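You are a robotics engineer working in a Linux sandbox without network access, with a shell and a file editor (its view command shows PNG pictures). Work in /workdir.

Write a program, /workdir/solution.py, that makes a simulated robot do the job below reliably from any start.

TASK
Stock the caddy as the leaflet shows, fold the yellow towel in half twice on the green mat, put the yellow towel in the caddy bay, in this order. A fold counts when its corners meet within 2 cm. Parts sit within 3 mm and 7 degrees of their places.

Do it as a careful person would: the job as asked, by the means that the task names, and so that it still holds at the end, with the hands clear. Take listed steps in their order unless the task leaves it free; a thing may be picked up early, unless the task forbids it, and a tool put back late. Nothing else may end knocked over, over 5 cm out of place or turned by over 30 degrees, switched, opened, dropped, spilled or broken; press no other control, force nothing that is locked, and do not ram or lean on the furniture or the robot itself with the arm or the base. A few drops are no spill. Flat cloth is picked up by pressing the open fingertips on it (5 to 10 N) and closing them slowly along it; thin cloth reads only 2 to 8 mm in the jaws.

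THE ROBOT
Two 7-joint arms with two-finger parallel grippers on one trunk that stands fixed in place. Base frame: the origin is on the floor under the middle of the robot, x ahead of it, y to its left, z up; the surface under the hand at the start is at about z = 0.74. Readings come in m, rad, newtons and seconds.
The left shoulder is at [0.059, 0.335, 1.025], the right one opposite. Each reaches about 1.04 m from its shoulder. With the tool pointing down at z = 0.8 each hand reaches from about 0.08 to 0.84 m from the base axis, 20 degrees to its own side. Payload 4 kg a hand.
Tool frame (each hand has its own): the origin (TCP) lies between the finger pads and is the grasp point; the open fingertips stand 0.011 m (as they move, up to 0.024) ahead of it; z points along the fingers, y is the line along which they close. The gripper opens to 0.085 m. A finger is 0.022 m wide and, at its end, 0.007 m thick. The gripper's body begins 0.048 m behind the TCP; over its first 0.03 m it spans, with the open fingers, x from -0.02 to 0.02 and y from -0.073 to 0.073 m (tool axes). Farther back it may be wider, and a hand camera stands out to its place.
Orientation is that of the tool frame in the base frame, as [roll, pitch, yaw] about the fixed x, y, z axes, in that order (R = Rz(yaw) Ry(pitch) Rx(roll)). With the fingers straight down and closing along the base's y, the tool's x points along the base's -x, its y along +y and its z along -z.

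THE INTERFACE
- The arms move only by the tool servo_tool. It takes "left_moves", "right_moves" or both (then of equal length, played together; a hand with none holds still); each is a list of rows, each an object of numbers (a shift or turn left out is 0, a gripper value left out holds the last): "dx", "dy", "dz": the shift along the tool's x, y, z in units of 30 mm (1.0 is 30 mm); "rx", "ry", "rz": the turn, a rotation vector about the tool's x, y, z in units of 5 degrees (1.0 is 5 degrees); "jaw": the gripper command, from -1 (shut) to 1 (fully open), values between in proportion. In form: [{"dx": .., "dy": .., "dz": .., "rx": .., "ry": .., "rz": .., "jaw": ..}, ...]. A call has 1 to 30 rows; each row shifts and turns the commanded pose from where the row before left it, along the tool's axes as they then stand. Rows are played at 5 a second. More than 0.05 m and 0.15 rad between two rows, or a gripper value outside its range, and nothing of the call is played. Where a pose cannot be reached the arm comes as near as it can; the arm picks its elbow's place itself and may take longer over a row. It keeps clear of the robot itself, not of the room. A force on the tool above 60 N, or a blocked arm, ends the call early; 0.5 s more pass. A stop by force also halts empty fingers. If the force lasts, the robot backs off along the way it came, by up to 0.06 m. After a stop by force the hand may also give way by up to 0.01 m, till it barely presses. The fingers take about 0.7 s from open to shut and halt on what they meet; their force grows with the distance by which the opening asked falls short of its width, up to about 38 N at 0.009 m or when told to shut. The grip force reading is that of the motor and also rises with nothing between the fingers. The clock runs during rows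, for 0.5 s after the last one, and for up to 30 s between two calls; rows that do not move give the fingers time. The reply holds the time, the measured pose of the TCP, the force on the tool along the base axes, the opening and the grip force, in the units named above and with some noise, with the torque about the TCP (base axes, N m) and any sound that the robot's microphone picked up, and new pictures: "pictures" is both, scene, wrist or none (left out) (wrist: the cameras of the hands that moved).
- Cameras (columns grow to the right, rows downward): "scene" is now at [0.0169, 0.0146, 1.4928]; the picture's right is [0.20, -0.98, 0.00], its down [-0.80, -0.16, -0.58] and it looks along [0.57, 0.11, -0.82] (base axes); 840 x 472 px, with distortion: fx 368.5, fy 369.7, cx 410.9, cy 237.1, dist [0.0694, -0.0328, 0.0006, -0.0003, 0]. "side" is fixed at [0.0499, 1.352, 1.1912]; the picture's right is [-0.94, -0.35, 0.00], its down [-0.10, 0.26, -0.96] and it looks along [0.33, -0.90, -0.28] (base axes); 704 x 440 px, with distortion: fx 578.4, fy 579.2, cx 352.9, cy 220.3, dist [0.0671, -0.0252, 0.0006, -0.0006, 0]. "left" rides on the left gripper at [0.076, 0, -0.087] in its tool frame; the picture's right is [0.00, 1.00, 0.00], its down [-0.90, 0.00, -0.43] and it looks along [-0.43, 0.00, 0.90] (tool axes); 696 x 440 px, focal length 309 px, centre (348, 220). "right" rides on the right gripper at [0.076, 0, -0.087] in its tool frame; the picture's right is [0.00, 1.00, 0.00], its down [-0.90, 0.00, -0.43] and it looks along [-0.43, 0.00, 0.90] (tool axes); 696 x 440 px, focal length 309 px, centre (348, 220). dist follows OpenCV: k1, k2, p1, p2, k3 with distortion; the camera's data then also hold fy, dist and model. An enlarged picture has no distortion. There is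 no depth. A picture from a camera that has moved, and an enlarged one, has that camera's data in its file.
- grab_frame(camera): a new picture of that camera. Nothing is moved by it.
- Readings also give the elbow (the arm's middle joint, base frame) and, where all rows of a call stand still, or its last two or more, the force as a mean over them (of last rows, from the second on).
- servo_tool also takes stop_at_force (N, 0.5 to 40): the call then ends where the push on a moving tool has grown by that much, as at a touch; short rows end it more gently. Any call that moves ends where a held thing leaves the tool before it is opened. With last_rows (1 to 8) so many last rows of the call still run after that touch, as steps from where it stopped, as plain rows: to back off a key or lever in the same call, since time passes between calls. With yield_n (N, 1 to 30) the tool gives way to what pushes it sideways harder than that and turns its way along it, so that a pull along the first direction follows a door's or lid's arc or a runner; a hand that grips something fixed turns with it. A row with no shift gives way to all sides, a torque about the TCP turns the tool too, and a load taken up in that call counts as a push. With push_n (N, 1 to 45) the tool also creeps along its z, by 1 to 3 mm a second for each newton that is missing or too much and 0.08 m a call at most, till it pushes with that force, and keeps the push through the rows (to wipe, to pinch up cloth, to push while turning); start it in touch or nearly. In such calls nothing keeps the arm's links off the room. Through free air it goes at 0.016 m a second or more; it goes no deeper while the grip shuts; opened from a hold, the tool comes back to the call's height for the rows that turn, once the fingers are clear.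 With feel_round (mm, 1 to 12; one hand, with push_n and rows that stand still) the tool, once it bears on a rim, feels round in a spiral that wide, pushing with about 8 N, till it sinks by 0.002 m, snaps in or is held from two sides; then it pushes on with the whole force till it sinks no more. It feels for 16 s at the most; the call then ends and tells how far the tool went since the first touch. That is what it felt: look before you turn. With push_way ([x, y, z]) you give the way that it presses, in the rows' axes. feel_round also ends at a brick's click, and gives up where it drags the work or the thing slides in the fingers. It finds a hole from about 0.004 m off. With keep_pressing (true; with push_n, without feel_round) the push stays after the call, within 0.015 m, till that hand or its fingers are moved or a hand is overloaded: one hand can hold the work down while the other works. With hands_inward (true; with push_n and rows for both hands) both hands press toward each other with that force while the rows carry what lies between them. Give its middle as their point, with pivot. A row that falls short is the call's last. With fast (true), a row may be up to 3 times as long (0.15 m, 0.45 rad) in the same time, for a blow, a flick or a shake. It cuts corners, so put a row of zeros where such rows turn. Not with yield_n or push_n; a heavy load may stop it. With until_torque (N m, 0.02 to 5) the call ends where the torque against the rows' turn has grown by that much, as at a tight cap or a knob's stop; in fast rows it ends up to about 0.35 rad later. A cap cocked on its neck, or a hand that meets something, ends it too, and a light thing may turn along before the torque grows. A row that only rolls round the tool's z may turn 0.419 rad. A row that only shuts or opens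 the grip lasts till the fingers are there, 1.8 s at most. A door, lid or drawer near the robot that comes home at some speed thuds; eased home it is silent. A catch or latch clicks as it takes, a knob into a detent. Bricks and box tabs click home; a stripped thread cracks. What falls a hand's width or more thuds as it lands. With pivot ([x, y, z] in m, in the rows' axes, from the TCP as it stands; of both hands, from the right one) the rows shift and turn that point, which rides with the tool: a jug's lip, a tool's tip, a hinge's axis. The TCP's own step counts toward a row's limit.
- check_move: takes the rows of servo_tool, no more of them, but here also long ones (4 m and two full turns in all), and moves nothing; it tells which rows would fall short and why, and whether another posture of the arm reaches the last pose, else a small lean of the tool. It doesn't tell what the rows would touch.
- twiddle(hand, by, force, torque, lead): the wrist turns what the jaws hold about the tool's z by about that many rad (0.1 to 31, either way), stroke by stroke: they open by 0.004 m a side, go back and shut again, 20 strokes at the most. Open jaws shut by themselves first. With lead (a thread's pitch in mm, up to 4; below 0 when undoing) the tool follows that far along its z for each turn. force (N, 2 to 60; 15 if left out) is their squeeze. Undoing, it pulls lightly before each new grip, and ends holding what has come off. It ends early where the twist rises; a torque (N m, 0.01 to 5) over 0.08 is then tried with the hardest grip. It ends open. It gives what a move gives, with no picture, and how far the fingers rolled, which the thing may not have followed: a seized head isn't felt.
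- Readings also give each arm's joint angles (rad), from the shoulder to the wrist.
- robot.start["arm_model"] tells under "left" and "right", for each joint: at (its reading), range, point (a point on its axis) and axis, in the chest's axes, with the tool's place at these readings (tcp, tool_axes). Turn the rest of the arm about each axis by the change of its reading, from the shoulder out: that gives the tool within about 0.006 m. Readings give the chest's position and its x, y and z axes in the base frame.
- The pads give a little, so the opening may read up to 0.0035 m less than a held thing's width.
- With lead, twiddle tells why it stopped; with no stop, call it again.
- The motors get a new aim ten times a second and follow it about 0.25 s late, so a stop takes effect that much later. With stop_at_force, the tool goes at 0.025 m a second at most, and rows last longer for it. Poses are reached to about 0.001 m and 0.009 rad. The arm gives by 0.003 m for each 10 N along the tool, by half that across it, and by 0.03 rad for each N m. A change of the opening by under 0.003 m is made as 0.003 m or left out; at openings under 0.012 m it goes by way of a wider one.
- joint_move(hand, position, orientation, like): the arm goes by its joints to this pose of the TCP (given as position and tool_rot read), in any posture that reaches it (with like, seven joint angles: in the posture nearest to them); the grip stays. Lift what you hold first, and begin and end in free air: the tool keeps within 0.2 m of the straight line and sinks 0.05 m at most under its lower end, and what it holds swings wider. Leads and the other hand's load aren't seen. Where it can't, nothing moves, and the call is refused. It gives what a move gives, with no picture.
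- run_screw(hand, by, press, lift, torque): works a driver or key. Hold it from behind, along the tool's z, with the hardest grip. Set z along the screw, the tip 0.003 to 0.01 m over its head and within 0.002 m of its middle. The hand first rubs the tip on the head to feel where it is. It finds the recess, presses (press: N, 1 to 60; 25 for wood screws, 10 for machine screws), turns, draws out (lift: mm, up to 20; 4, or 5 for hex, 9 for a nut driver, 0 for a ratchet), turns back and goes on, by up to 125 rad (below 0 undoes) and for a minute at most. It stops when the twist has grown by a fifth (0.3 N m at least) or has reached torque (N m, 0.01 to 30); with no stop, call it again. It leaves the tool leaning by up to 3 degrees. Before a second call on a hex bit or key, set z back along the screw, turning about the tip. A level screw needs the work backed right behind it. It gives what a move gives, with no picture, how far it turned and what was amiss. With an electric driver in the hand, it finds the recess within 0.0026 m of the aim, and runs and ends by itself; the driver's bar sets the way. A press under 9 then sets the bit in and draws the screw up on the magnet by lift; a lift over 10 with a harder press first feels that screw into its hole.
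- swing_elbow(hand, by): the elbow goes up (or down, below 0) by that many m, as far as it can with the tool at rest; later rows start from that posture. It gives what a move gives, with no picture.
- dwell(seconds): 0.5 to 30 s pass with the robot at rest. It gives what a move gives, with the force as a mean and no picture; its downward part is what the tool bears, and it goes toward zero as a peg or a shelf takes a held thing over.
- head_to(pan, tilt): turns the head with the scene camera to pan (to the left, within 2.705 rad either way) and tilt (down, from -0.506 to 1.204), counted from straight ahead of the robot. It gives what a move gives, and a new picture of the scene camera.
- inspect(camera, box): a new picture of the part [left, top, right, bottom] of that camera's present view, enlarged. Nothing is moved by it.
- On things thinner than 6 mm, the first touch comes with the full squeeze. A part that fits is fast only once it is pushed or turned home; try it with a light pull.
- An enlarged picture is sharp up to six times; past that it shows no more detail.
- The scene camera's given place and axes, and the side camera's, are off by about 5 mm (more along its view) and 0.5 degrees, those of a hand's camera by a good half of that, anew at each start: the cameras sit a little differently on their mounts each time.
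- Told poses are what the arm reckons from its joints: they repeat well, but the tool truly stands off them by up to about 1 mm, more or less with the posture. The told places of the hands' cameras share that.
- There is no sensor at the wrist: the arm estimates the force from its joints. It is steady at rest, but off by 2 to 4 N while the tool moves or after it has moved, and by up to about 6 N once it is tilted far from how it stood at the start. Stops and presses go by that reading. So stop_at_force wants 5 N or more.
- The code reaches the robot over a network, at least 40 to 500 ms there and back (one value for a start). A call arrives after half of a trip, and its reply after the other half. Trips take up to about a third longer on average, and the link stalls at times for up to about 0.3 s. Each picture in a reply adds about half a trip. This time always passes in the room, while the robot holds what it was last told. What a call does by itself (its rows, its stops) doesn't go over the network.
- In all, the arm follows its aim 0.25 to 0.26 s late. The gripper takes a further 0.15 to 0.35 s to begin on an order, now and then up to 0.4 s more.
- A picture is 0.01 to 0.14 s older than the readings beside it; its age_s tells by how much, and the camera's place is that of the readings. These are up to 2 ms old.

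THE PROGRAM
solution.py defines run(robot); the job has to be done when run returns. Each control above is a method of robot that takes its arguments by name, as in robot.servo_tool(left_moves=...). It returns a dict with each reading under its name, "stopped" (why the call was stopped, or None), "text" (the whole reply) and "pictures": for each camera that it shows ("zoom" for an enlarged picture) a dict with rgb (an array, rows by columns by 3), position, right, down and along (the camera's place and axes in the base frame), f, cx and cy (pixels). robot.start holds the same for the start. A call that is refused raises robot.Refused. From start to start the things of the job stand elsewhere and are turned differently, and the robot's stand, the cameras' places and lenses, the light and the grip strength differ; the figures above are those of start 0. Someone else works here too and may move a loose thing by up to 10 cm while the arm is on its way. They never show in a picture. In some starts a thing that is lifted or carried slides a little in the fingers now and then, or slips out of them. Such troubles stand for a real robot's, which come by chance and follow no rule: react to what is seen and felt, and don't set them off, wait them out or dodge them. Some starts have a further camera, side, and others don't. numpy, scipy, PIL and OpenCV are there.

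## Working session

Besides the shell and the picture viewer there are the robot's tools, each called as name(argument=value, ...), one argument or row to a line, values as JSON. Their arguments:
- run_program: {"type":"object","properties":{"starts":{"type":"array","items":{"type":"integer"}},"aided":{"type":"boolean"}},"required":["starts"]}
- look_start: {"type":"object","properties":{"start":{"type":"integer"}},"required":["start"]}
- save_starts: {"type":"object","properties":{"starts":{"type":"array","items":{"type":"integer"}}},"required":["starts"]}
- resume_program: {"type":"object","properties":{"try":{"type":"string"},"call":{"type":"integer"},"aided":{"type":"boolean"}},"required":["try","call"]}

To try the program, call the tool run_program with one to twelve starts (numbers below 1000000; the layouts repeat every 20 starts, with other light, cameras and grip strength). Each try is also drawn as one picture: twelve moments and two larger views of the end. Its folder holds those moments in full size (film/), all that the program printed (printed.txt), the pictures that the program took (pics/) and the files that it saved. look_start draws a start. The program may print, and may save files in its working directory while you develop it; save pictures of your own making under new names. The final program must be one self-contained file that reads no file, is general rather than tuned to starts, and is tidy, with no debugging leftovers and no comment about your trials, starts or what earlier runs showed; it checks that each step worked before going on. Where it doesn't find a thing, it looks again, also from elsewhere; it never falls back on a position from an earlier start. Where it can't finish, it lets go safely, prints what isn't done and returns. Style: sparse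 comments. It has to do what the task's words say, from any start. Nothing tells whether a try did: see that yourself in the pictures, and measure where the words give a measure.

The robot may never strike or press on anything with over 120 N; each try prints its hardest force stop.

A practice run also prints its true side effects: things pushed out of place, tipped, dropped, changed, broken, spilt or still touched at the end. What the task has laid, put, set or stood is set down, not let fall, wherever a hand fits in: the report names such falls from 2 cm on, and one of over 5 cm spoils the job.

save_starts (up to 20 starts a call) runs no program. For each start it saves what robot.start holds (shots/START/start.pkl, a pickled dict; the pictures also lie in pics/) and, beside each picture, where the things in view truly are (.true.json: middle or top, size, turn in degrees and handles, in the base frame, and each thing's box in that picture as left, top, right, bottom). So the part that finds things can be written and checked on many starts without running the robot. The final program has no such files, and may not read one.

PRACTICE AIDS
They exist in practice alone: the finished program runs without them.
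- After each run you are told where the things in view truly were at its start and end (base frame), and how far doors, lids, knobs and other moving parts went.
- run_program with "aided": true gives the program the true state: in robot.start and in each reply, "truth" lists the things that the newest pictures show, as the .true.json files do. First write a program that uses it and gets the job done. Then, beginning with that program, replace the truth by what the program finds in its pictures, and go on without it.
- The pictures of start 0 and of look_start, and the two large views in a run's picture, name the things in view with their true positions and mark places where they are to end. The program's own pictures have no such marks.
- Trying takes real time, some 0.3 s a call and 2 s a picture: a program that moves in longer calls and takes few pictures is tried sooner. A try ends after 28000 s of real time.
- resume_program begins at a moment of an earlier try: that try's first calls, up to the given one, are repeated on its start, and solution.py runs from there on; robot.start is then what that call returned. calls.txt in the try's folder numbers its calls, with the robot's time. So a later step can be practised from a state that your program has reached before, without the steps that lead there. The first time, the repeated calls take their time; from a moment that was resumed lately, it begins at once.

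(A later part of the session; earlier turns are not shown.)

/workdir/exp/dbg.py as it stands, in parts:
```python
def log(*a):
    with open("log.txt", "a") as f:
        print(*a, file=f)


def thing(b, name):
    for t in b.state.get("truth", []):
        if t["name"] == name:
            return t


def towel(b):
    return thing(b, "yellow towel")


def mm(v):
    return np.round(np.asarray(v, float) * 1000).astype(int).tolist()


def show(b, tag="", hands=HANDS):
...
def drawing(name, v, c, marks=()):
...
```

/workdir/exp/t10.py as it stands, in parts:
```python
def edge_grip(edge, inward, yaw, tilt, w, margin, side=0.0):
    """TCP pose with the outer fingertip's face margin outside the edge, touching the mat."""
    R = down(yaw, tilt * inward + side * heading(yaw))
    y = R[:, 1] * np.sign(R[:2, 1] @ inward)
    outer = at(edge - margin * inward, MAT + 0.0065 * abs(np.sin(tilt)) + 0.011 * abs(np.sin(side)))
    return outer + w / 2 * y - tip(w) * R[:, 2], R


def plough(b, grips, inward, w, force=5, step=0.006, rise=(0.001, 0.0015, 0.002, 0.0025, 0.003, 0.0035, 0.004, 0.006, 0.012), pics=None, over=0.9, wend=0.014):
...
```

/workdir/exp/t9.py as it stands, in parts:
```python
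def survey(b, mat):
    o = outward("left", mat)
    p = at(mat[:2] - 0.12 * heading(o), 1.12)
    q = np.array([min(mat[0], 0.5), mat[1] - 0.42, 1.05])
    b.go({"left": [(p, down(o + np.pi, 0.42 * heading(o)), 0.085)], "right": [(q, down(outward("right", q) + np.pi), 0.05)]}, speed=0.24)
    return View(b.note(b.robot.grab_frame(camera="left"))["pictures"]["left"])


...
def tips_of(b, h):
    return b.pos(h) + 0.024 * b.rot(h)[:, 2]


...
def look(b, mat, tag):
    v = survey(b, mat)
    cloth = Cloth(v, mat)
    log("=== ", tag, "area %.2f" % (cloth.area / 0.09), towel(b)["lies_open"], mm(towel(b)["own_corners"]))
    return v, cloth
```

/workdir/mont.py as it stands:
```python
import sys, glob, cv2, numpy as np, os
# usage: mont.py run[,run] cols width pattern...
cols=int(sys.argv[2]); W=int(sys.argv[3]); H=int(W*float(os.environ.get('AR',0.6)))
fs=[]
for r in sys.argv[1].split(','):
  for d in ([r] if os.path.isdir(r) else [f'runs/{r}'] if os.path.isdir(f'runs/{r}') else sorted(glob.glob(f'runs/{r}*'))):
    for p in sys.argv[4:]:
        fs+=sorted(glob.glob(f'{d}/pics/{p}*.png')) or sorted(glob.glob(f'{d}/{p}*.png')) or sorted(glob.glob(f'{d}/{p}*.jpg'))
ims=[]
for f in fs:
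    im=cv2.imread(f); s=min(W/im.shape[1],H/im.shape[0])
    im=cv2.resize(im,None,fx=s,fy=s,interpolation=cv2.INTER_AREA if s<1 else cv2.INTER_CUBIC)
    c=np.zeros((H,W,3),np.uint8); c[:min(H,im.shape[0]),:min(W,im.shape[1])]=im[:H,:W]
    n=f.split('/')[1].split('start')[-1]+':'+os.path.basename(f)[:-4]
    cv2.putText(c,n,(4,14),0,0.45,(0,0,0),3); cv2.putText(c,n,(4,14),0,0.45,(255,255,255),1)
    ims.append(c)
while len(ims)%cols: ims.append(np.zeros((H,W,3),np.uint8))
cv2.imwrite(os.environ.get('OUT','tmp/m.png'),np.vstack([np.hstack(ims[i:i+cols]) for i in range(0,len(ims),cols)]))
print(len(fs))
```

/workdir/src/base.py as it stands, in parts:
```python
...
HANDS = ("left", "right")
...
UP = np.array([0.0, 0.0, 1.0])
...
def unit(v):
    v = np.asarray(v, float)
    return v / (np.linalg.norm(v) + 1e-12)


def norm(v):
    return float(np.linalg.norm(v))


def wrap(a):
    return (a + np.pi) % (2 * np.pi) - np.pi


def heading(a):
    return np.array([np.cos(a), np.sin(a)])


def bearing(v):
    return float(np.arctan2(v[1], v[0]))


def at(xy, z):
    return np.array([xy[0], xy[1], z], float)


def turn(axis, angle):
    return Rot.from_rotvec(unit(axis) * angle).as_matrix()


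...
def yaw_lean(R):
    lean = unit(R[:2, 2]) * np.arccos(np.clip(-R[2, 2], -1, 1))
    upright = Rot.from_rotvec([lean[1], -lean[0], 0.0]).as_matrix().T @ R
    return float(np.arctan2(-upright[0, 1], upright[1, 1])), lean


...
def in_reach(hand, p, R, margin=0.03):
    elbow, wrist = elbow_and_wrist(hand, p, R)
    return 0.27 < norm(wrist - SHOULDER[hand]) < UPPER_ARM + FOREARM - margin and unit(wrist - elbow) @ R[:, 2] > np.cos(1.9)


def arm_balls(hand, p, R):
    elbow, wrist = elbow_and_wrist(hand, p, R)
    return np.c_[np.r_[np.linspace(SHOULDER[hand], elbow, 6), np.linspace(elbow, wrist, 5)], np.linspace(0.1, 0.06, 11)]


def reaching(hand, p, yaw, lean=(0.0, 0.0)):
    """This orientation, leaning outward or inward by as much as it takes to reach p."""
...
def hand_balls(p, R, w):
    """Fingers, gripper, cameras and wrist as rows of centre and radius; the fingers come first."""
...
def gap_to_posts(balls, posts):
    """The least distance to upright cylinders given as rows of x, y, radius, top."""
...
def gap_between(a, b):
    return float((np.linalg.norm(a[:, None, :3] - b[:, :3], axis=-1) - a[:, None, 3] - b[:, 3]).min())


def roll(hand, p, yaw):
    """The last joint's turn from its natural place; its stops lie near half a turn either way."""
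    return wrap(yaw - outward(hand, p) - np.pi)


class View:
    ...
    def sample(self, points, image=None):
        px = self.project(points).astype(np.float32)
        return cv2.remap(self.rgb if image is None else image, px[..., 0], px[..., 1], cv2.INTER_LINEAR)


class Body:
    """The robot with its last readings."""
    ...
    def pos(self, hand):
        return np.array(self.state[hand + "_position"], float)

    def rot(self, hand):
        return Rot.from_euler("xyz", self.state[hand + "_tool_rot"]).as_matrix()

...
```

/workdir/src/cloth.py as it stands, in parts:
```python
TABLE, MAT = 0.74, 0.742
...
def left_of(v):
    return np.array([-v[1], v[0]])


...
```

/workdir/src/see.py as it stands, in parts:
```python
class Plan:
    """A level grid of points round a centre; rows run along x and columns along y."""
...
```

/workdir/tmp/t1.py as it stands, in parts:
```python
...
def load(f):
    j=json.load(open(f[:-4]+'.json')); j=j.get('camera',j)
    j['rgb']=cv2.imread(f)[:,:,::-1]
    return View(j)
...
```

View /workdir/tmp/m.png

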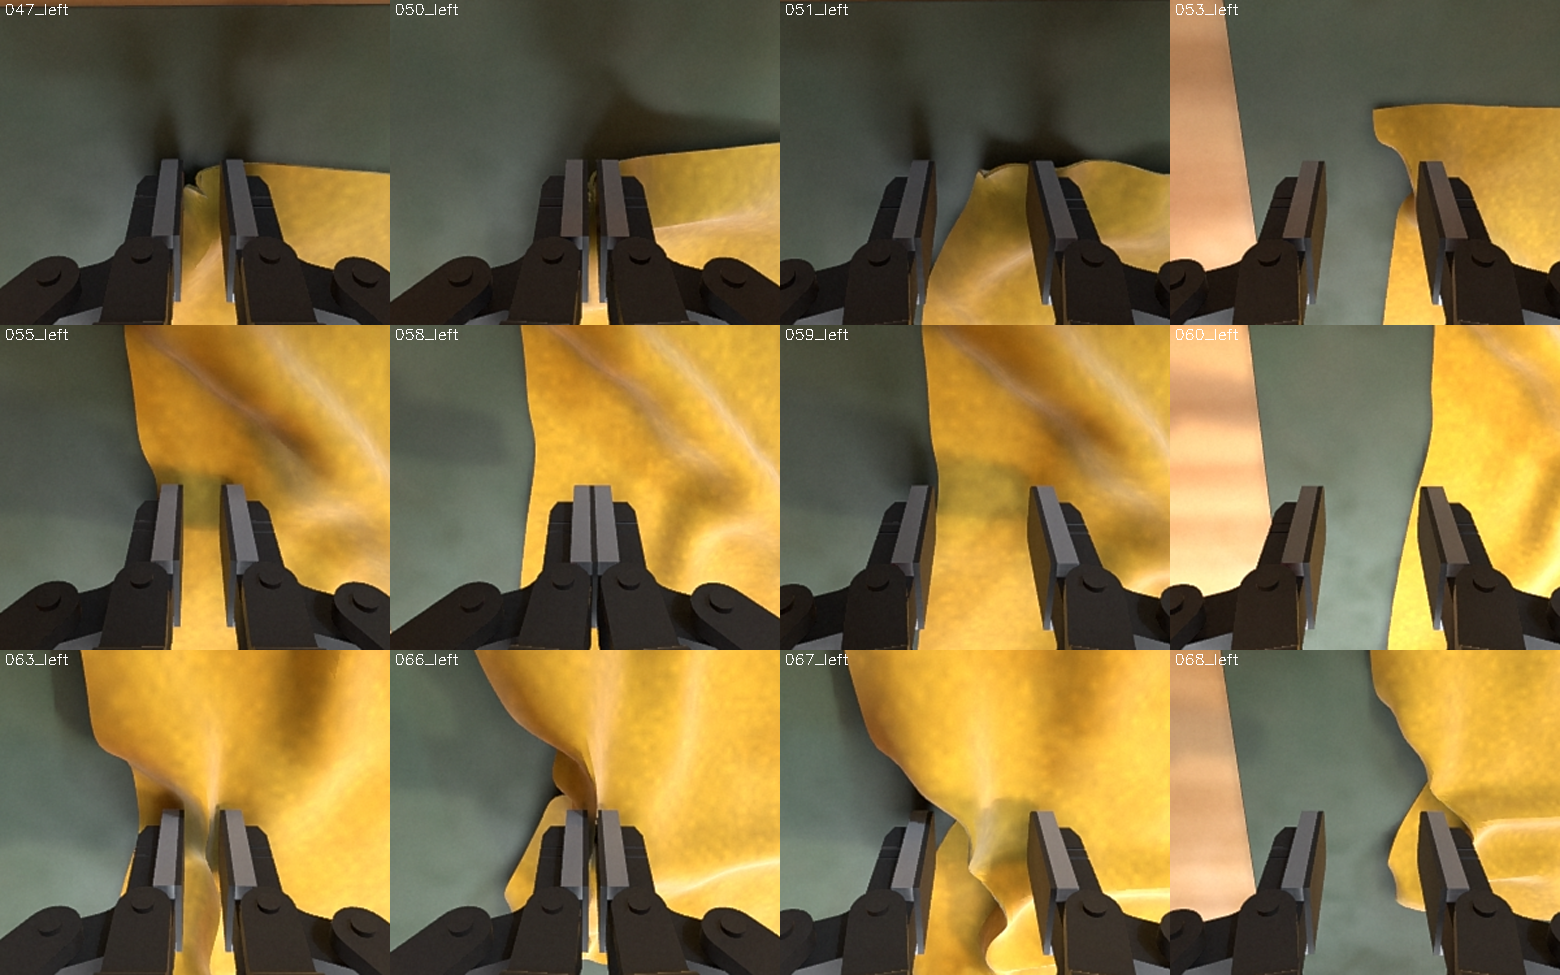

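```bash
cd /workdir && cat runs/017_start9/calls.txt | sed -n 28,48p | tr '\n' ';'; cat > exp/t11.py <<'EOF'


def grips_for(spots, posts, w, margin, tilt=0.07, lift=0.0):
    """spots: hand -> (edge point, inward)."""
    ways = {}
    for h, (xy, inward) in spots.items():
        ways[h] = []
        for yaw in (bearing(inward) + np.pi / 2, bearing(inward) - np.pi / 2):
            for side in np.arange(-0.6, 0.6, 0.05):
                p, R = edge_grip(xy, inward, yaw, tilt, w, margin, side)
                p = p + lift * UP
                balls = hand_balls(p, R, w)
                if abs(roll(h, p, yaw)) < 2.6 and in_reach(h, p, R) and in_reach(h, p + 0.05 * UP, R) and gap_to_posts(balls, posts) > 0.005:
                    ways[h].append((side ** 2 + 0.01 * abs(roll(h, p, yaw)), p, R, np.r_[balls, arm_balls(h, p, R)]))
    for cost, f, g in sorted(((f[0] + g[0], f, g) for f in ways["left"] for g in ways["right"]), key=lambda t: t[0]):
        if gap_between(f[3], g[3]) > 0.025:
            log("grips", [(np.degrees(yaw_lean(x[2])[0]).round(), np.degrees(yaw_lean(x[2])[1]).round()) for x in (f, g)])
            return {"left": f[1:3], "right": g[1:3]}


class Bar:
    """Both hands as the ends of a level bar."""

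    def __init__(self, b):
        self.b = b
        tips = {h: tips_of(b, h) for h in HANDS}
        e = (tips["left"] - tips["right"])[:2]
        self.mid, self.half, self.angle = (tips["left"] + tips["right"])[:2] / 2, norm(e) / 2, bearing(e)
        self.yaws = {h: yaw_lean(b.rot(h)) for h in HANDS}

    def pose(self, xy, z, angle=None, half=None):
        angle, half = self.angle if angle is None else angle, half or self.half
        return self.ends({h: xy + s * half * heading(angle) for h, s in zip(HANDS, (1, -1))}, z)

    def ends(self, xy, z):
        swing = wrap(bearing(xy["left"] - xy["right"]) - self.angle)
        out = {}
        for h in HANDS:
            q = at(xy[h], z)
            l = (turn(UP, swing) @ at(self.yaws[h][1], 0))[:2] * (self.half < 0.1)
            R = reaching(h, q + 0.024 * UP, self.yaws[h][0] + swing, l)
            out[h] = (q - 0.024 * R[:, 2], R)
        return out

    def go(self, *steps, **options):
        return self.b.go({h: [s[h] for s in steps] for h in HANDS}, **options)


def let_go(b, way, w=0.02, sweep=0.015):
    P = {h: b.pos(h) for h in HANDS}
    b.go({h: [(P[h] + at(way * w / 2 * k / 2, 0), None, w * k / 2) for k in (1, 2)] + [(None,)] * 2 for h in HANDS})
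    show(b, "opened")
    b.go({h: [(P[h] + at(way * (w / 2 + sweep), 0.008),), (P[h] + at(way * (w / 2 + sweep + 0.005), 0.04),)] for h in HANDS}, speed=0.05, pictures="wrist")
    show(b, "let go")
    b.go({h: [(b.pos(h) + [0, s * 0.04, 0.15], reaching(h, b.pos(h) + [0, s * 0.04, 0.15], *yaw_lean(b.rot(h))))] for h, s in zip(HANDS, (1, -1))})


def corners(b):
    return np.array(towel(b)["own_corners"])


def spread_of(b):
    c = corners(b)
    return [[int(1000 * norm(p - q)) for q in c] for p in c]


def extreme(cloth, d):
    return cloth.rim[np.argmax(cloth.rim @ d)]
EOF
cat > exp/e12.py <<'EOF'


def fold_one(b, mat, posts, il, ir):
    X, Y = np.eye(2)
    cs = corners(b)[:, :2]
    tail = [i for i in range(4) if i not in (il, ir)]
    e = unit(cs[il] - cs[ir])
    n = left_of(e) * np.sign(left_of(e) @ (cs[tail].mean(0) - cs[il]))
    w = 0.033
    plough(b, grips_for({"left": (cs[il] - 0.008 * e, n), "right": (cs[ir] + 0.008 * e, n)}, posts, w, 0.004), {h: n for h in HANDS}, w, step=0.004, wend=0.012)
    bar = Bar(b)
    hang = np.array([np.clip(0.52, mat[0] - 0.04, mat[0] + 0.04), mat[1] - 0.19])
    swing = wrap(0 - bar.angle)
    bar.go(bar.pose(bar.mid, 0.9), *[bar.pose(bar.mid + (hang - bar.mid) * k, 0.9 + 0.19 * min(1, 2 * k), bar.angle + k * swing, bar.half - 0.01) for k in (0.25, 0.5, 0.75, 1)], speed=0.15)
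    bar.go(bar.pose(hang, 1.09, 0.0, 0.17), stop_at_force=5)
    show(b, "taut")
    half = norm(tips_of(b, "left") - tips_of(b, "right")) / 2 - 0.003
    bar.go(bar.pose(hang, 1.06, 0.0, half), bar.pose(hang + 0.22 * Y, MAT + 0.125, 0.0, half), speed=0.1, pictures="wrist")
    show(b, "laid")
    t = corners(b)[tail, :2]
    t = t[np.argsort(-t[:, 0])]
    e = unit(t[0] - t[1])
    back = left_of(e)
    g = lambda d, z: bar.pose(t.mean(0) + d * back, MAT + z, bearing(e), half)
    bar.go(g(0.165, 0.14), g(0.03, 0.025), g(0.012, 0.008), speed=0.08)
    show(b, "folded")
    let_go(b, -back)


def fold_two(b, mat, posts, cloth):
    X, Y = np.eye(2)
    l, r = extreme(cloth, [-1, 1]), extreme(cloth, [-1, -1])
    far = extreme(cloth, [1, 1]), extreme(cloth, [1, -1])
    log("strip", mm([l, r, *far]))
    e = unit(l - r)
    n = -left_of(e)
    w = 0.042
    plough(b, grips_for({"left": (l - 0.01 * e, n), "right": (r + 0.01 * e, n)}, posts, w, 0.005), {h: n for h in HANDS}, w, step=0.004, wend=0.014)
    bar = Bar(b)
    bar.go(bar.pose(bar.mid + 0.03 * n, 0.84), bar.pose(bar.mid + 0.02 * n, 0.89), speed=0.08, pictures="wrist")
    show(b, "pulled")
    c = corners(b)
    t = c[np.argsort(-c[:, 0])[:2], :2].mean(0)
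    mid = t + (bar.half + 0.008) * e
    g = lambda d, z: bar.pose(mid - d * n, MAT + z)
    bar.go(g(0.16, 0.135), g(0.03, 0.03), g(0.01, 0.013), speed=0.08)
    show(b, "folded")
    let_go(b, n, 0.024)


def carry(b, bay, posts, cloth):
    X, Y = np.eye(2)
    l, r = extreme(cloth, [-1, 1]), extreme(cloth, [-1, -1])
    length = (extreme(cloth, [1, 0]) - extreme(cloth, [-1, 0]))[0]
    e = unit(l - r)
    n = -left_of(e)
    w = 0.045
    plough(b, grips_for({"left": (l - 0.012 * e, n), "right": (r + 0.012 * e, n)}, posts, w, 0.005), {h: n for h in HANDS}, w, step=0.004, wend=0.016)
    bar = Bar(b)
    hang = bay + [0.075, 0]
    top = 0.775 + length + 0.02
    bar.go(bar.pose(bar.mid + 0.08 * n, MAT + length), bar.pose(bar.mid + 0.08 * n, top), bar.pose(np.array([hang[0] - 0.04, bar.mid[1]]), top, np.pi / 2), bar.pose(hang - [0.04, 0], top, np.pi / 2), bar.pose(hang, top, np.pi / 2), speed=0.1)
    show(b, "hang")
    bar.go(bar.pose(hang, 0.744 + length - 0.01, np.pi / 2), bar.pose(bay - [0.05, 0], 0.744 + 0.035, np.pi / 2), bar.pose(bay - [0.06, 0], 0.744 + 0.012, np.pi / 2), speed=0.06)
    show(b, "laid")
    let_go(b, -X, 0.02, 0.004)


def run(robot):
    b = Body(robot)
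    c = np.array(thing(b, "tractor caddy")["centre"])
    mat = c + [0.025, 0.345, 0]
    posts = [(c[0] + dx, c[1] + 0.09, 0.022, 0.775) for dx in np.arange(-0.14, 0.15, 0.02)]
    b.go({"left": [(b.pos("left") + 0.1 * UP,)]})
    fold_one(b, mat, posts, 2, 3)
    v, cloth = look(b, mat, "F1")
    log(spread_of(b))
    drawing("it6", v, cloth)
    fold_two(b, mat, posts, cloth)
    v, cloth = look(b, mat, "F2")
    log(spread_of(b))
    drawing("it7", v, cloth)
    bay = c[:2] - [0.056, 0]
    carry(b, bay, posts, cloth)
    v = survey(b, mat - [0, 0.15, 0])
    log("=== BAY", towel(b)["lies_open"], mm(towel(b)["own_corners"]), spread_of(b))
    cv2.imwrite("it8.jpg", v.sample(Plan(bay, 0.19, 0.001, 0.75).points)[::-1, ::-1, ::-1])
EOF
./mk.sh src/base.py src/see.py src/cloth.py exp/dbg.py exp/t9.py exp/t10.py exp/t11.py exp/e12.py
```

```text
28 85.8 s servo_tool;29 85.9 s grab_frame;30 89.2 s servo_tool;31 91.5 s servo_tool;32 94.0 s servo_tool;33 94.8 s servo_tool;34 97.0 s servo_tool;35 99.3 s servo_tool;36 101.2 s servo_tool;37 103.2 s servo_tool;38 105.7 s servo_tool;39 106.6 s servo_tool;40 108.5 s servo_tool;41 110.8 s servo_tool;42 112.8 s servo_tool;43 115.2 s servo_tool;44 117.7 s servo_tool;45 118.6 s servo_tool;46 120.7 s servo_tool;47 123.0 s servo_tool;
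```

resume_program(
  try="017_start9",
  call=35,
  aided=true,
)

```text
start 9: the program ran to its end; ended at 197 s after 34 calls; force stops 0; side effects: none; picture: runs/018_start9/film.png
truly, at the start (base frame, m): mix oil bottle middle [0.531, -0.394, 0.789], turned 168.0 degrees; mix oil bottle middle [0.428, -0.384, 0.789], turned -172.0 degrees; fuel stabilizer bottle middle [0.61, -0.5, 0.796], turned 11.0 degrees; grease jar middle [0.677, -0.365, 0.769], turned -105.0 degrees; plug socket middle [0.35, -0.535, 0.771], turned -89.0 degrees; long spark plug middle [0.36, -0.382, 0.787], turned 0.0 degrees; long spark plug middle [0.36, -0.43, 0.787], turned 0.0 degrees; tire gauge middle [0.36, -0.478, 0.808], turned 0.0 degrees; yellow towel middle [0.54, 0.152, 0.762], its own corners [[0.523, 0.165, 0.743], [0.498, 0.055, 0.775], [0.495, 0.051, 0.782], [0.634, 0.211, 0.743]], 27% lying open; green mat top [0.5, 0.135, 0.742], turned -90.0 degrees; caddy bay top [0.419, -0.21, 0.744], turned -90.0 degrees; tractor caddy middle [0.475, -0.21, 0.757], turned -90.0 degrees
truly, at the end (base frame, m): mix oil bottle middle [0.531, -0.394, 0.789], turned 168.0 degrees; mix oil bottle middle [0.428, -0.384, 0.789], turned -172.0 degrees; fuel stabilizer bottle middle [0.61, -0.5, 0.796], turned 11.0 degrees; grease jar middle [0.677, -0.365, 0.769], turned -105.0 degrees; plug socket middle [0.35, -0.535, 0.771], turned -89.0 degrees; long spark plug middle [0.36, -0.382, 0.787], turned 0.0 degrees; long spark plug middle [0.36, -0.43, 0.787], turned 0.0 degrees; tire gauge middle [0.36, -0.478, 0.808], turned 0.0 degrees; yellow towel middle [0.383, -0.196, 0.754], its own corners [[0.457, -0.271, 0.759], [0.455, -0.253, 0.751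], [0.448, -0.268, 0.755], [0.461, -0.243, 0.761]], 25% lying open; green mat top [0.5, 0.135, 0.742], turned -90.0 degrees; caddy bay top [0.418, -0.21, 0.744], turned -90.0 degrees; tractor caddy middle [0.475, -0.21, 0.757], turned -90.0 degrees; leaflet middle [0.83, -0.299, 0.873], turned -93.0 degrees
```

```bash
cd /workdir && cat runs/018_start9/log.txt; AR=1 python3 mont.py 018_start9 3 500 it
```

```text
grips [(np.float64(89.0), array([-4.,  0.])), (np.float64(-91.0), array([-4.,  3.]))]
ploughed t 107.2 
    left [645, 279, 768] yaw 89 lean 4 F [-0.7, -0.2, 4.4] w 0.0117 g 0.0
    right [644, 2, 768] yaw -91 lean 5 F [3.1, -1.0, 5.5] w 0.0117 g 0.6
    towel [[338, -1, 743], [382, 265, 743], [638, 265, 759], [647, 2, 743]] 0.92 0.76
pinched t 109.7 
    left [645, 279, 778] yaw 89 lean 4 F [-1.8, -0.7, -1.2] w 0.0031 g 4.5
    right [641, 2, 775] yaw -91 lean 5 F [0.8, -0.2, 0.0] w 0.0031 g 3.4
    towel [[338, -1, 743], [382, 265, 743], [643, 261, 768], [639, 3, 751]] 0.9 0.768
      > 117.3 stopped in row 1 (right hand): the force on the tool changed by as much as was asked; the commanded pose now lies on the row's line, as far along as the tool got
taut t 117.3 stopped in row 1 (right hand): the force on the tool changed by as muc
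    left [653, -50, 1111] yaw -1 lean 24 F [-1.4, 1.9, -0.4] w 0.0029 g 3.7
    right [378, -55, 1113] yaw -180 lean 0 F [0.6, 1.3, -1.0] w 0.0029 g 3.1
    towel [[372, -56, 788], [636, -71, 809], [641, -51, 1100], [377, -55, 1090]] 0.09 1.1
laid t 121.4 
    left [657, 164, 890] yaw 0 lean 0 F [-1.6, -1.1, -0.3] w 0.0029 g 3.4
    right [383, 165, 890] yaw -180 lean 0 F [-1.5, 0.0, -1.0] w 0.0029 g 3.4
    towel [[376, -34, 748], [648, -24, 762], [642, 165, 885], [381, 164, 867]] 0.63 0.885
folded t 125.7 
    left [650, -11, 774] yaw 2 lean 0 F [-0.9, -1.3, -0.4] w 0.0029 g 3.7
    right [371, -22, 773] yaw -178 lean 0 F [0.7, -0.9, 1.4] w 0.0029 g 3.2
    towel [[376, -34, 746], [652, -30, 756], [635, -11, 768], [370, -22, 750]] 0.46 0.768
opened t 127.9 
    left [650, -22, 774] yaw 2 lean 0 F [-1.1, 1.9, 0.5] w 0.02 g 0.0
    right [372, -31, 773] yaw -178 lean 0 F [-1.3, -0.8, -1.6] w 0.02 g 0.0
    towel [[375, -34, 743], [654, -34, 748], [635, -25, 764], [375, -32, 744]] 0.49 0.764
let go t 129.8 
    left [650, -41, 814] yaw 2 lean 0 F [-3.2, -0.2, -1.3] w 0.02 g 0.0
    right [373, -52, 813] yaw -178 lean 0 F [-0.3, 0.1, -0.5] w 0.02 g 0.1
    towel [[375, -34, 743], [650, -28, 758], [637, -30, 765], [375, -32, 745]] 0.49 0.765
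===  F1 area 0.53 0.49 [[375, -34, 743], [650, -28, 758], [637, -30, 765], [375, -32, 745]]
[[0, 275, 262, 2], [275, 0, 14, 275], [262, 14, 0, 262], [2, 275, 262, 0]]
strip [[368, 116], [366, -35], [666, 109], [653, -38]]
grips [(np.float64(-91.0), array([ 4., -6.])), (np.float64(89.0), array([4., 3.]))]
ploughed t 144.5 
    left [395, 106, 768] yaw -91 lean 7 F [-3.7, 0.9, 2.8] w 0.0135 g 0.3
    right [394, -26, 768] yaw 89 lean 5 F [-1.2, -0.7, 4.6] w 0.0143 g 0.7
    towel [[389, -31, 754], [650, -28, 758], [637, -30, 765], [390, -31, 753]] 0.46 0.765
pinched t 147.0 
    left [396, 106, 779] yaw -91 lean 7 F [-1.9, 0.9, -2.0] w 0.0016 g 23.2
    right [395, -27, 779] yaw 89 lean 5 F [-0.2, 0.8, -1.7] w 0.0068 g 14.5
    towel [[394, -33, 765], [650, -28, 758], [637, -30, 765], [395, -24, 764]] 0.45 0.775
pulled t 149.7 
    left [417, 106, 913] yaw -91 lean 7 F [-1.0, 0.9, -1.8] w 0.0021 g 23.0
    right [415, -27, 914] yaw 89 lean 5 F [1.9, 0.9, -1.2] w 0.0068 g 13.8
    towel [[414, -33, 900], [625, -32, 758], [604, -37, 766], [415, -23, 899]] 0.37 0.911
folded t 153.7 
    left [604, 108, 780] yaw -91 lean 7 F [-1.2, 2.1, 3.8] w 0.0016 g 23.1
    right [603, -27, 778] yaw 89 lean 5 F [-0.5, 0.9, 1.0] w 0.0068 g 13.7
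    towel [[604, -33, 764], [626, -34, 756], [612, -44, 761], [604, -23, 763]] 0.25 0.776
opened t 155.1 
    left [615, 107, 778] yaw -91 lean 7 F [-1.2, 1.8, 0.6] w 0.0239 g 0.3
    right [614, -27, 778] yaw 89 lean 5 F [0.6, -0.6, -0.9] w 0.0239 g 0.2
    towel [[621, -28, 764], [629, -38, 749], [632, -46, 756], [622, -18, 764]] 0.25 0.776
let go t 156.9 
    left [637, 107, 820] yaw -91 lean 7 F [-2.6, 0.3, -1.2] w 0.0239 g 0.1
    right [636, -28, 818] yaw 89 lean 5 F [-0.2, 0.6, -0.9] w 0.0239 g 0.0
    towel [[627, -30, 754], [629, -38, 749], [630, -46, 758], [632, -23, 762]] 0.26 0.774
===  F2 area 0.28 0.26 [[627, -30, 754], [629, -38, 749], [630, -46, 758], [632, -23, 762]]
[[0, 9, 16, 11], [9, 0, 12, 20], [16, 12, 0, 23], [11, 20, 23, 0]]
grips [(np.float64(-99.0), array([ 4., -3.])), (np.float64(81.0), array([4., 2.]))]
ploughed t 170.5 
    left [536, 101, 768] yaw -99 lean 5 F [-6.8, 0.3, 4.4] w 0.0161 g 2.3
    right [514, -37, 769] yaw 82 lean 5 F [-3.9, 1.0, 7.2] w 0.0169 g 3.3
    towel [[626, -33, 753], [629, -38, 748], [631, -47, 756], [631, -24, 762]] 0.22 0.773
pinched t 172.9 
    left [537, 102, 777] yaw -98 lean 5 F [-1.0, 1.4, -0.6] w 0.0117 g 20.4
    right [515, -38, 778] yaw 82 lean 4 F [-1.4, 1.1, -2.0] w 0.0039 g 22.6
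    towel [[620, -39, 752], [629, -38, 748], [629, -48, 756], [630, -25, 761]] 0.21 0.78
hang t 181.4 
    left [492, -140, 985] yaw -90 lean 5 F [-3.9, -2.2, -2.5] w 0.0117 g 20.5
    right [493, -282, 986] yaw 90 lean 4 F [-0.7, 1.6, -0.5] w 0.0039 g 23.3
    towel [[510, -275, 861], [504, -255, 836], [509, -269, 847], [513, -250, 845]] 0.07 0.988
laid t 186.9 
    left [357, -140, 782] yaw -89 lean 5 F [-0.8, 0.2, 0.8] w 0.0117 g 20.8
    right [358, -280, 780] yaw 91 lean 5 F [-1.2, 1.2, -0.1] w 0.0039 g 22.9
    towel [[462, -273, 758], [457, -257, 752], [449, -271, 757], [463, -247, 762]] 0.2 0.786
opened t 188.3 
    left [346, -140, 782] yaw -89 lean 5 F [-1.9, 1.9, -1.3] w 0.0185 g 0.1
    right [348, -280, 780] yaw 91 lean 5 F [0.4, 1.9, -0.4] w 0.02 g 0.0
    towel [[458, -271, 759], [455, -253, 750], [449, -267, 755], [461, -243, 761]] 0.21 0.786
let go t 190.1 
    left [338, -140, 823] yaw -89 lean 5 F [-0.8, 1.5, -1.0] w 0.0185 g 0.0
    right [338, -279, 820] yaw 91 lean 5 F [0.8, -1.0, -1.2] w 0.02 g 0.0
    towel [[457, -271, 759], [455, -253, 751], [448, -268, 755], [461, -243, 761]] 0.25 0.786
=== BAY 0.25 [[457, -271, 759], [455, -253, 751], [448, -268, 755], [461, -243, 761]] [[0, 19, 10, 28], [19, 0, 17, 15], [10, 17, 0, 28], [28, 15, 28, 0]]
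3
```

View /workdir/tmp/m.png

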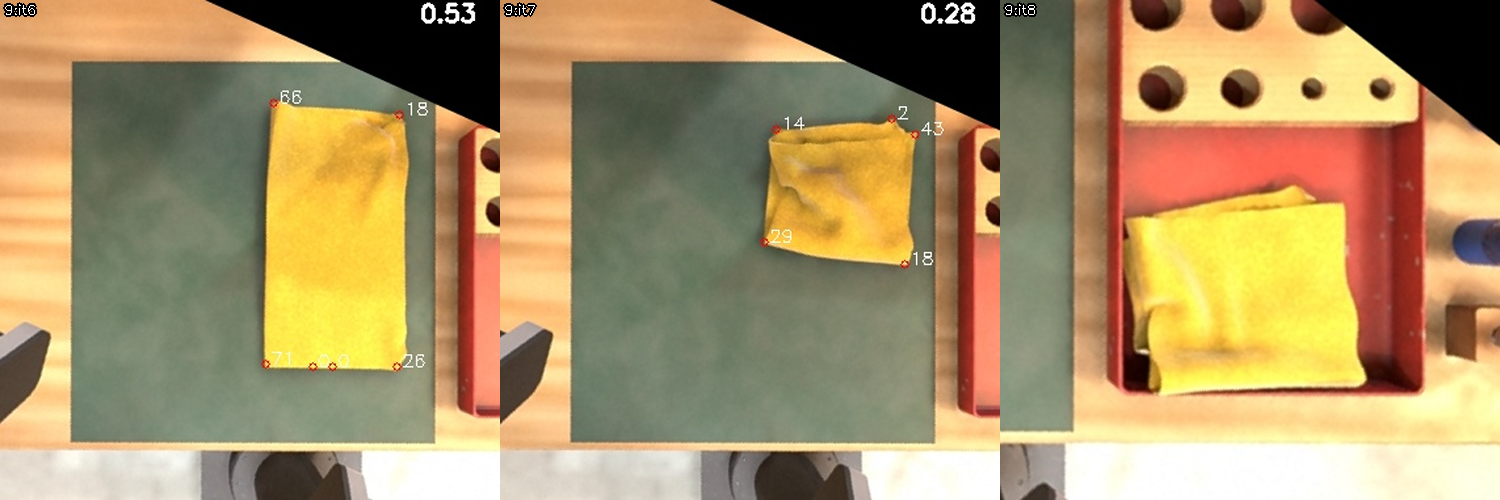

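```bash
cd /workdir; ls runs/018_start9/pics | grep png | tr '\n' ' '; python3 mont.py 018_start9 4 500 '*left' '*right'
```

```text
054_left.png 063_left.png 063_right.png 067_left.png 067_right.png 071_left.png 076_left.png 076_right.png 080_left.png 080_right.png 084_left.png 094_left.png 094_right.png 098_left.png 14
```

View /workdir/tmp/m.png

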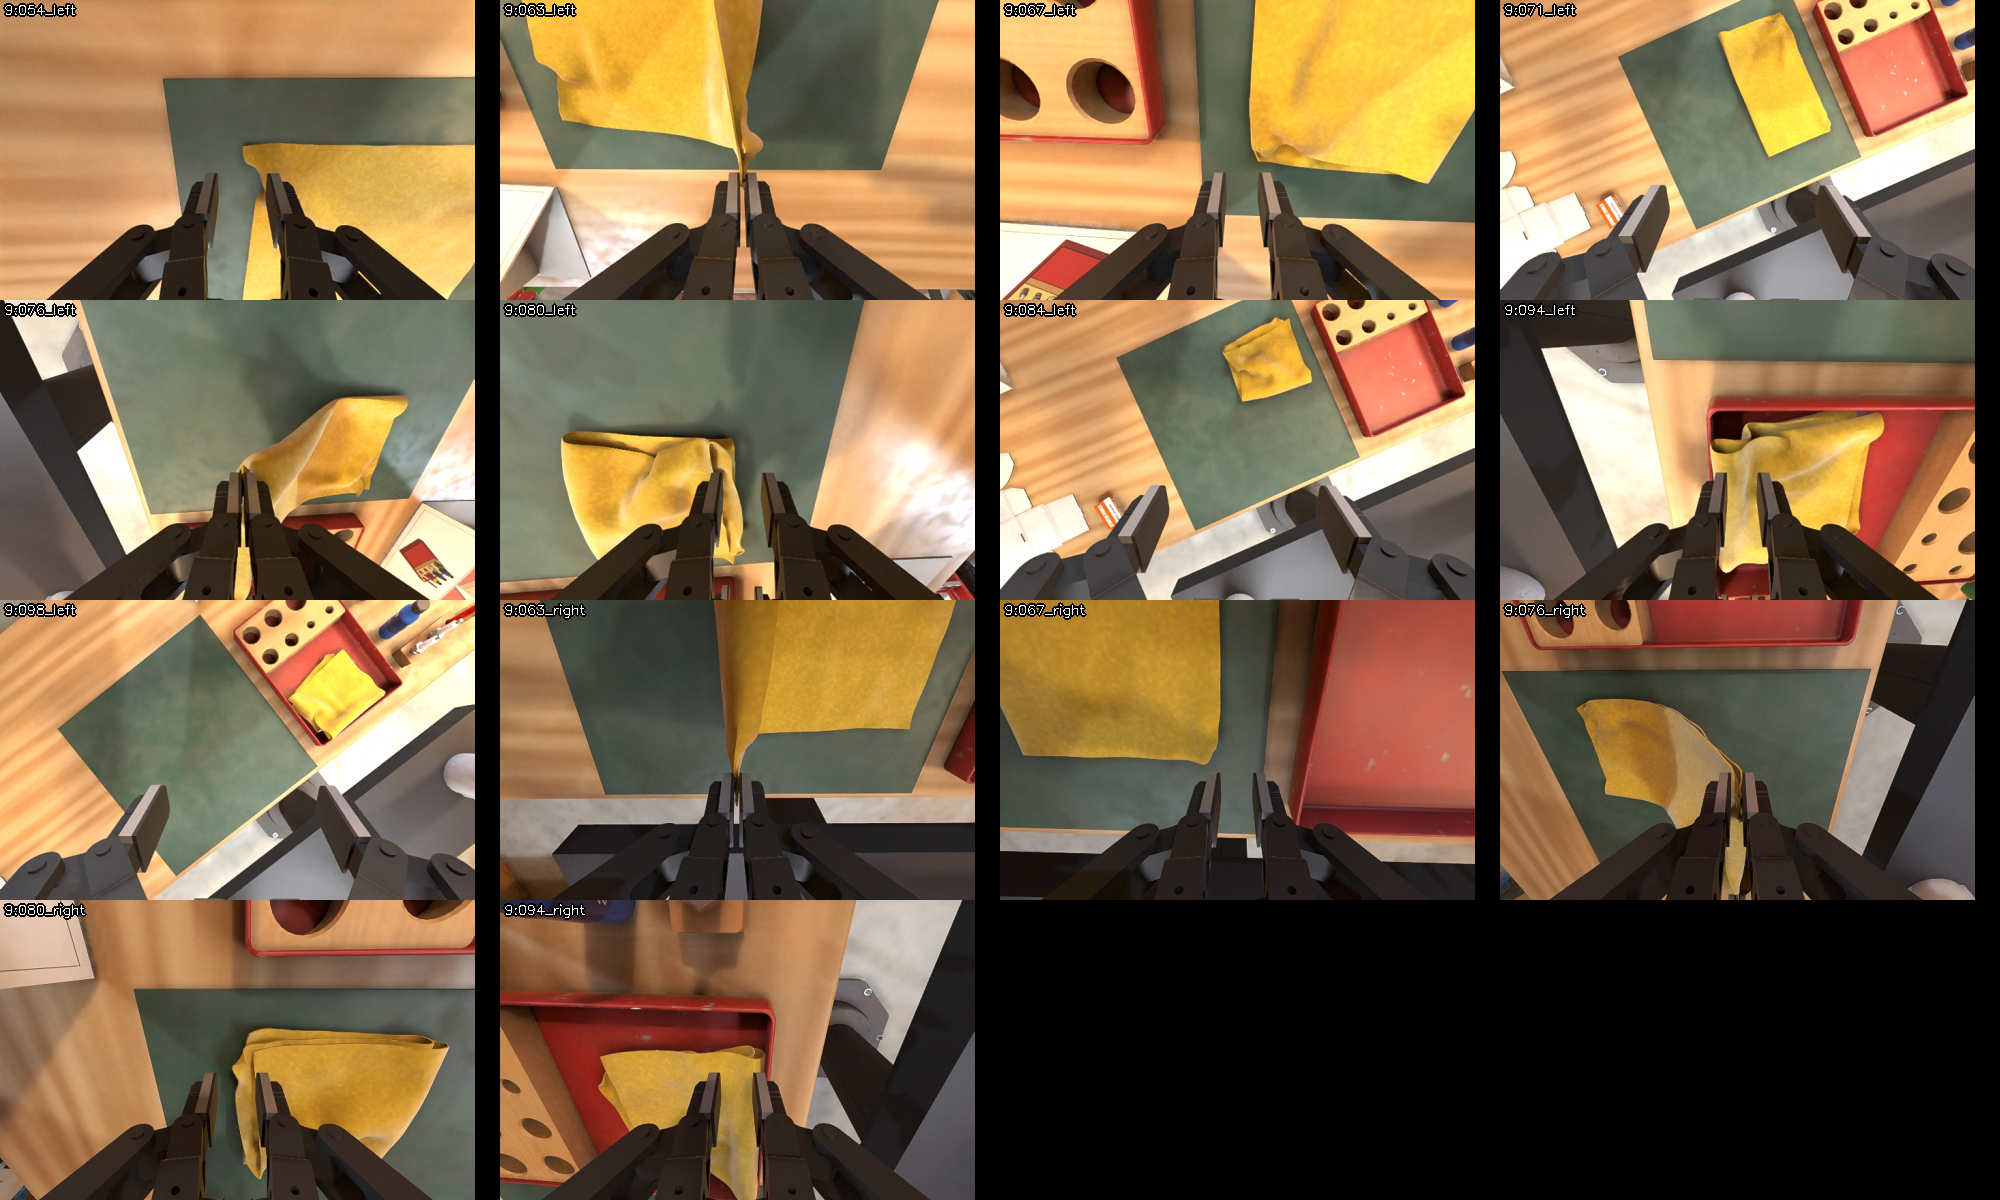

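```bash
cd /workdir && cat tmp/t1.py; cat tmp/fake.py; ls shots/0 shots/0/pics; python3 - <<'EOF'
import json
d=json.load(open('shots/0/pics/000_scene.true.json'))
print(json.dumps(d)[:3000])
EOF
python3 - <<'EOF'
import cv2,numpy as np
ims=[cv2.imread(f'/workdir/shots/{s}/pics/000_scene.png') for s in (0,5,7,12)]
cv2.imwrite('/workdir/tmp/m.png',np.vstack([np.hstack(ims[:2]),np.hstack(ims[2:])]))
EOF
```

```text
import sys,glob,json; sys.path.insert(0,'tmp')
from lib import *
def load(f):
    j=json.load(open(f[:-4]+'.json')); j=j.get('camera',j)
    j['rgb']=cv2.imread(f)[:,:,::-1]
    return View(j)
def caddy(s):
    for f in glob.glob(f'shots/{s%20}/pics/*.true.json'):
        for t in json.load(open(f))['things']:
            if t['name']=='tractor caddy': return np.array(t['centre'])
def draw(v,c,W=380):
    im=v.sample(c.plan.points)[:,:,::-1].copy()
    cv2.polylines(im,[np.round(c.plan.cell(c.rim)).astype(np.int32)],True,(255,0,0),1)
    marks=[(c.plan.cell(c.rim[i]),q) for i,q in c.tips()]
    im=im[::-1,::-1].copy(); n=c.plan.n-1
    for p,q in marks:
        p=(n-p).astype(int); cv2.circle(im,tuple(map(int,p)),4,(0,0,255),1); cv2.putText(im,'%d'%(q*100),(int(p[0])+4,int(p[1])),0,0.5,(255,255,255),1)
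    im=im[50:-50,50:-50].copy()
    cv2.putText(im,'%.2f'%(c.area/.09),(4,16),0,0.6,(255,255,255),2)
    return im
if __name__=='__main__':
    out=[]
    for s in range(8):
        mat=caddy(s)+[.025,.345,0]
        for n in ('001','010','019'):
            v=load(f'runs/005_start{s}/pics/{n}_left.png'); out.append(draw(v,Cloth(v,mat)))
    cv2.imwrite('tmp/m.png',np.vstack([np.hstack(out[i:i+6]) for i in range(0,24,6)]))
import sys,pickle,glob,json,copy,os
sys.path.insert(0,'/workdir'); sys.path.insert(0,'/workdir/tmp')
import numpy as np, cv2
from scipy.spatial.transform import Rotation as Rot
class Fake:
    class Refused(Exception): pass
    def __init__(s,k,pics):
        s.start=pickle.load(open(f'/workdir/shots/{k}/start.pkl','rb'))
        s.start['truth']=[t for f in glob.glob(f'/workdir/shots/{k}/pics/*.true.json') for t in json.load(open(f))['things']]
        s.s={k:v for k,v in s.start.items()}; s.pics=pics; s.n=0; s.calls=0
    def pic(s):
        f=s.pics[s.n%len(s.pics)]; s.n+=1
        j=json.load(open(f[:-4]+'.json')); j['rgb']=cv2.imread(f)[:,:,::-1]; return j
    def grab_frame(s,camera): return dict(s.s,pictures={camera:s.pic()})
    def servo_tool(s,pictures=None,**kw):
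        import solution as S
        n=0
        for h in ('left','right'):
            rows=kw.get(h+'_moves') or []
            assert len(rows)<=30
            n=max(n,len(rows))
            p=np.array(s.s[h+'_position']); R=Rot.from_euler('xyz',s.s[h+'_tool_rot']).as_matrix()
            for r in rows:
                d=np.array([r.get(k,0) for k in('dx','dy','dz')])*.03; w=np.radians([r.get(k,0)*5 for k in('rx','ry','rz')])
                assert np.linalg.norm(d)<=.05 and np.linalg.norm(w)<=.15,(d,w)
                p=p+R@d; R=R@Rot.from_rotvec(w).as_matrix()
                if not S.in_reach(h,p,R,0.005): print('  unreachable',s.calls,h,p.round(3),np.round(S.yaw_lean(R)[1],2))
                if 'jaw' in r: s.s[h+'_gripper_width']=max(0.0024,(r['jaw']+1)/2*.085)
            s.s[h+'_position']=list(p); s.s[h+'_tool_rot']=list(Rot.from_matrix(R).as_euler('xyz'))
            if rows:
                j=list(s.s[h+'_joint angles']); j[6]=S.ROLL_SIGN[h]*S.roll(h,p,S.yaw_lean(R)[0]); s.s[h+'_joint angles']=j
        s.s['clock']+=n*.2+.7; s.calls+=1
        return dict(s.s,stopped=None,text='',pictures=s.start['pictures'])
if __name__=='__main__':
    import solution,time
    os.makedirs('/workdir/tmp/f',exist_ok=True); os.chdir('/workdir/tmp/f')
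    for k in map(int,sys.argv[1:]):
        fs=sorted(glob.glob(f'/workdir/runs/005_start{k}/pics/*_left.png'))
        r=Fake(k,[fs[1],fs[3],fs[-1]]); t=time.time(); solution.run(r); print(k,r.s['clock'],r.calls,time.time()-t)
shots/0:
pics
start.pkl

shots/0/pics:
000_left.json
000_left.png
000_left.true.json
000_right.json
000_right.png
000_right.true.json
000_scene.json
000_scene.png
000_scene.true.json
000_side.json
000_side.png
000_side.true.json
{"time_s": 0.0, "things": [{"name": "mix oil bottle", "centre": [0.643, -0.261, 0.789], "size": [0.036, 0.036, 0.098], "yaw": -168.0, "tilt": 0, "foot_top_z": [0.74, 0.838], "box": [559, 201, 587, 236]}, {"name": "mix oil bottle", "centre": [0.756, -0.239, 0.789], "size": [0.036, 0.036, 0.098], "yaw": 22.0, "tilt": 0, "foot_top_z": [0.74, 0.838], "box": [550, 178, 573, 201]}, {"name": "fuel stabilizer bottle", "centre": [0.402, -0.228, 0.796], "size": [0.042, 0.042, 0.112], "yaw": 96.0, "tilt": 0, "foot_top_z": [0.74, 0.852], "box": [546, 286, 581, 325]}, {"name": "grease jar", "centre": [0.553, -0.246, 0.769], "size": [0.034, 0.034, 0.058], "yaw": -61.0, "tilt": 0, "foot_top_z": [0.74, 0.798], "box": [555, 240, 578, 264]}, {"name": "plug socket", "centre": [0.409, -0.165, 0.771], "size": [0.027, 0.027, 0.063], "yaw": -177.0, "tilt": 0, "foot_top_z": [0.74, 0.803], "box": [519, 289, 539, 313]}, {"name": "long spark plug", "centre": [0.46, -0.182, 0.787], "size": [0.023, 0.02, 0.086], "yaw": 0.0, "tilt": 0, "foot_top_z": [0.744, 0.83], "box": [533, 267, 547, 286]}, {"name": "long spark plug", "centre": [0.46, -0.23, 0.787], "size": [0.023, 0.02, 0.086], "yaw": 0.0, "tilt": 0, "foot_top_z": [0.744, 0.83], "box": [556, 271, 571, 289]}, {"name": "tire gauge", "centre": [0.46, -0.278, 0.808], "size": [0.018, 0.018, 0.127], "yaw":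 0.0, "tilt": 0, "foot_top_z": [0.744, 0.871], "box": [579, 263, 606, 293]}, {"name": "yellow towel", "centre": [0.635, 0.331, 0.764], "corners": [[0.602, 0.24, 0.759], [0.67, 0.251, 0.765], [0.716, 0.407, 0.769], [0.606, 0.43, 0.758]], "top_z": 0.795, "own_corners": [[0.618, 0.339, 0.743], [0.616, 0.234, 0.75], [0.602, 0.24, 0.759], [0.692, 0.39, 0.743]], "lies_open": 0.24, "box": [302, 167, 378, 216]}, {"name": "green mat", "top": [0.6, 0.335, 0.742], "size": [0.42, 0.44], "yaw": -90.0}, {"name": "caddy bay", "top": [0.519, -0.01, 0.744], "size": [0.214, 0.196], "yaw": -90.0}, {"name": "tractor caddy", "centre": [0.575, -0.01, 0.757], "size": [0.222, 0.316, 0.034], "yaw": -90.0, "tilt": 0, "foot_top_z": [0.74, 0.774], "box": [409, 177, 515, 299]}]}
```

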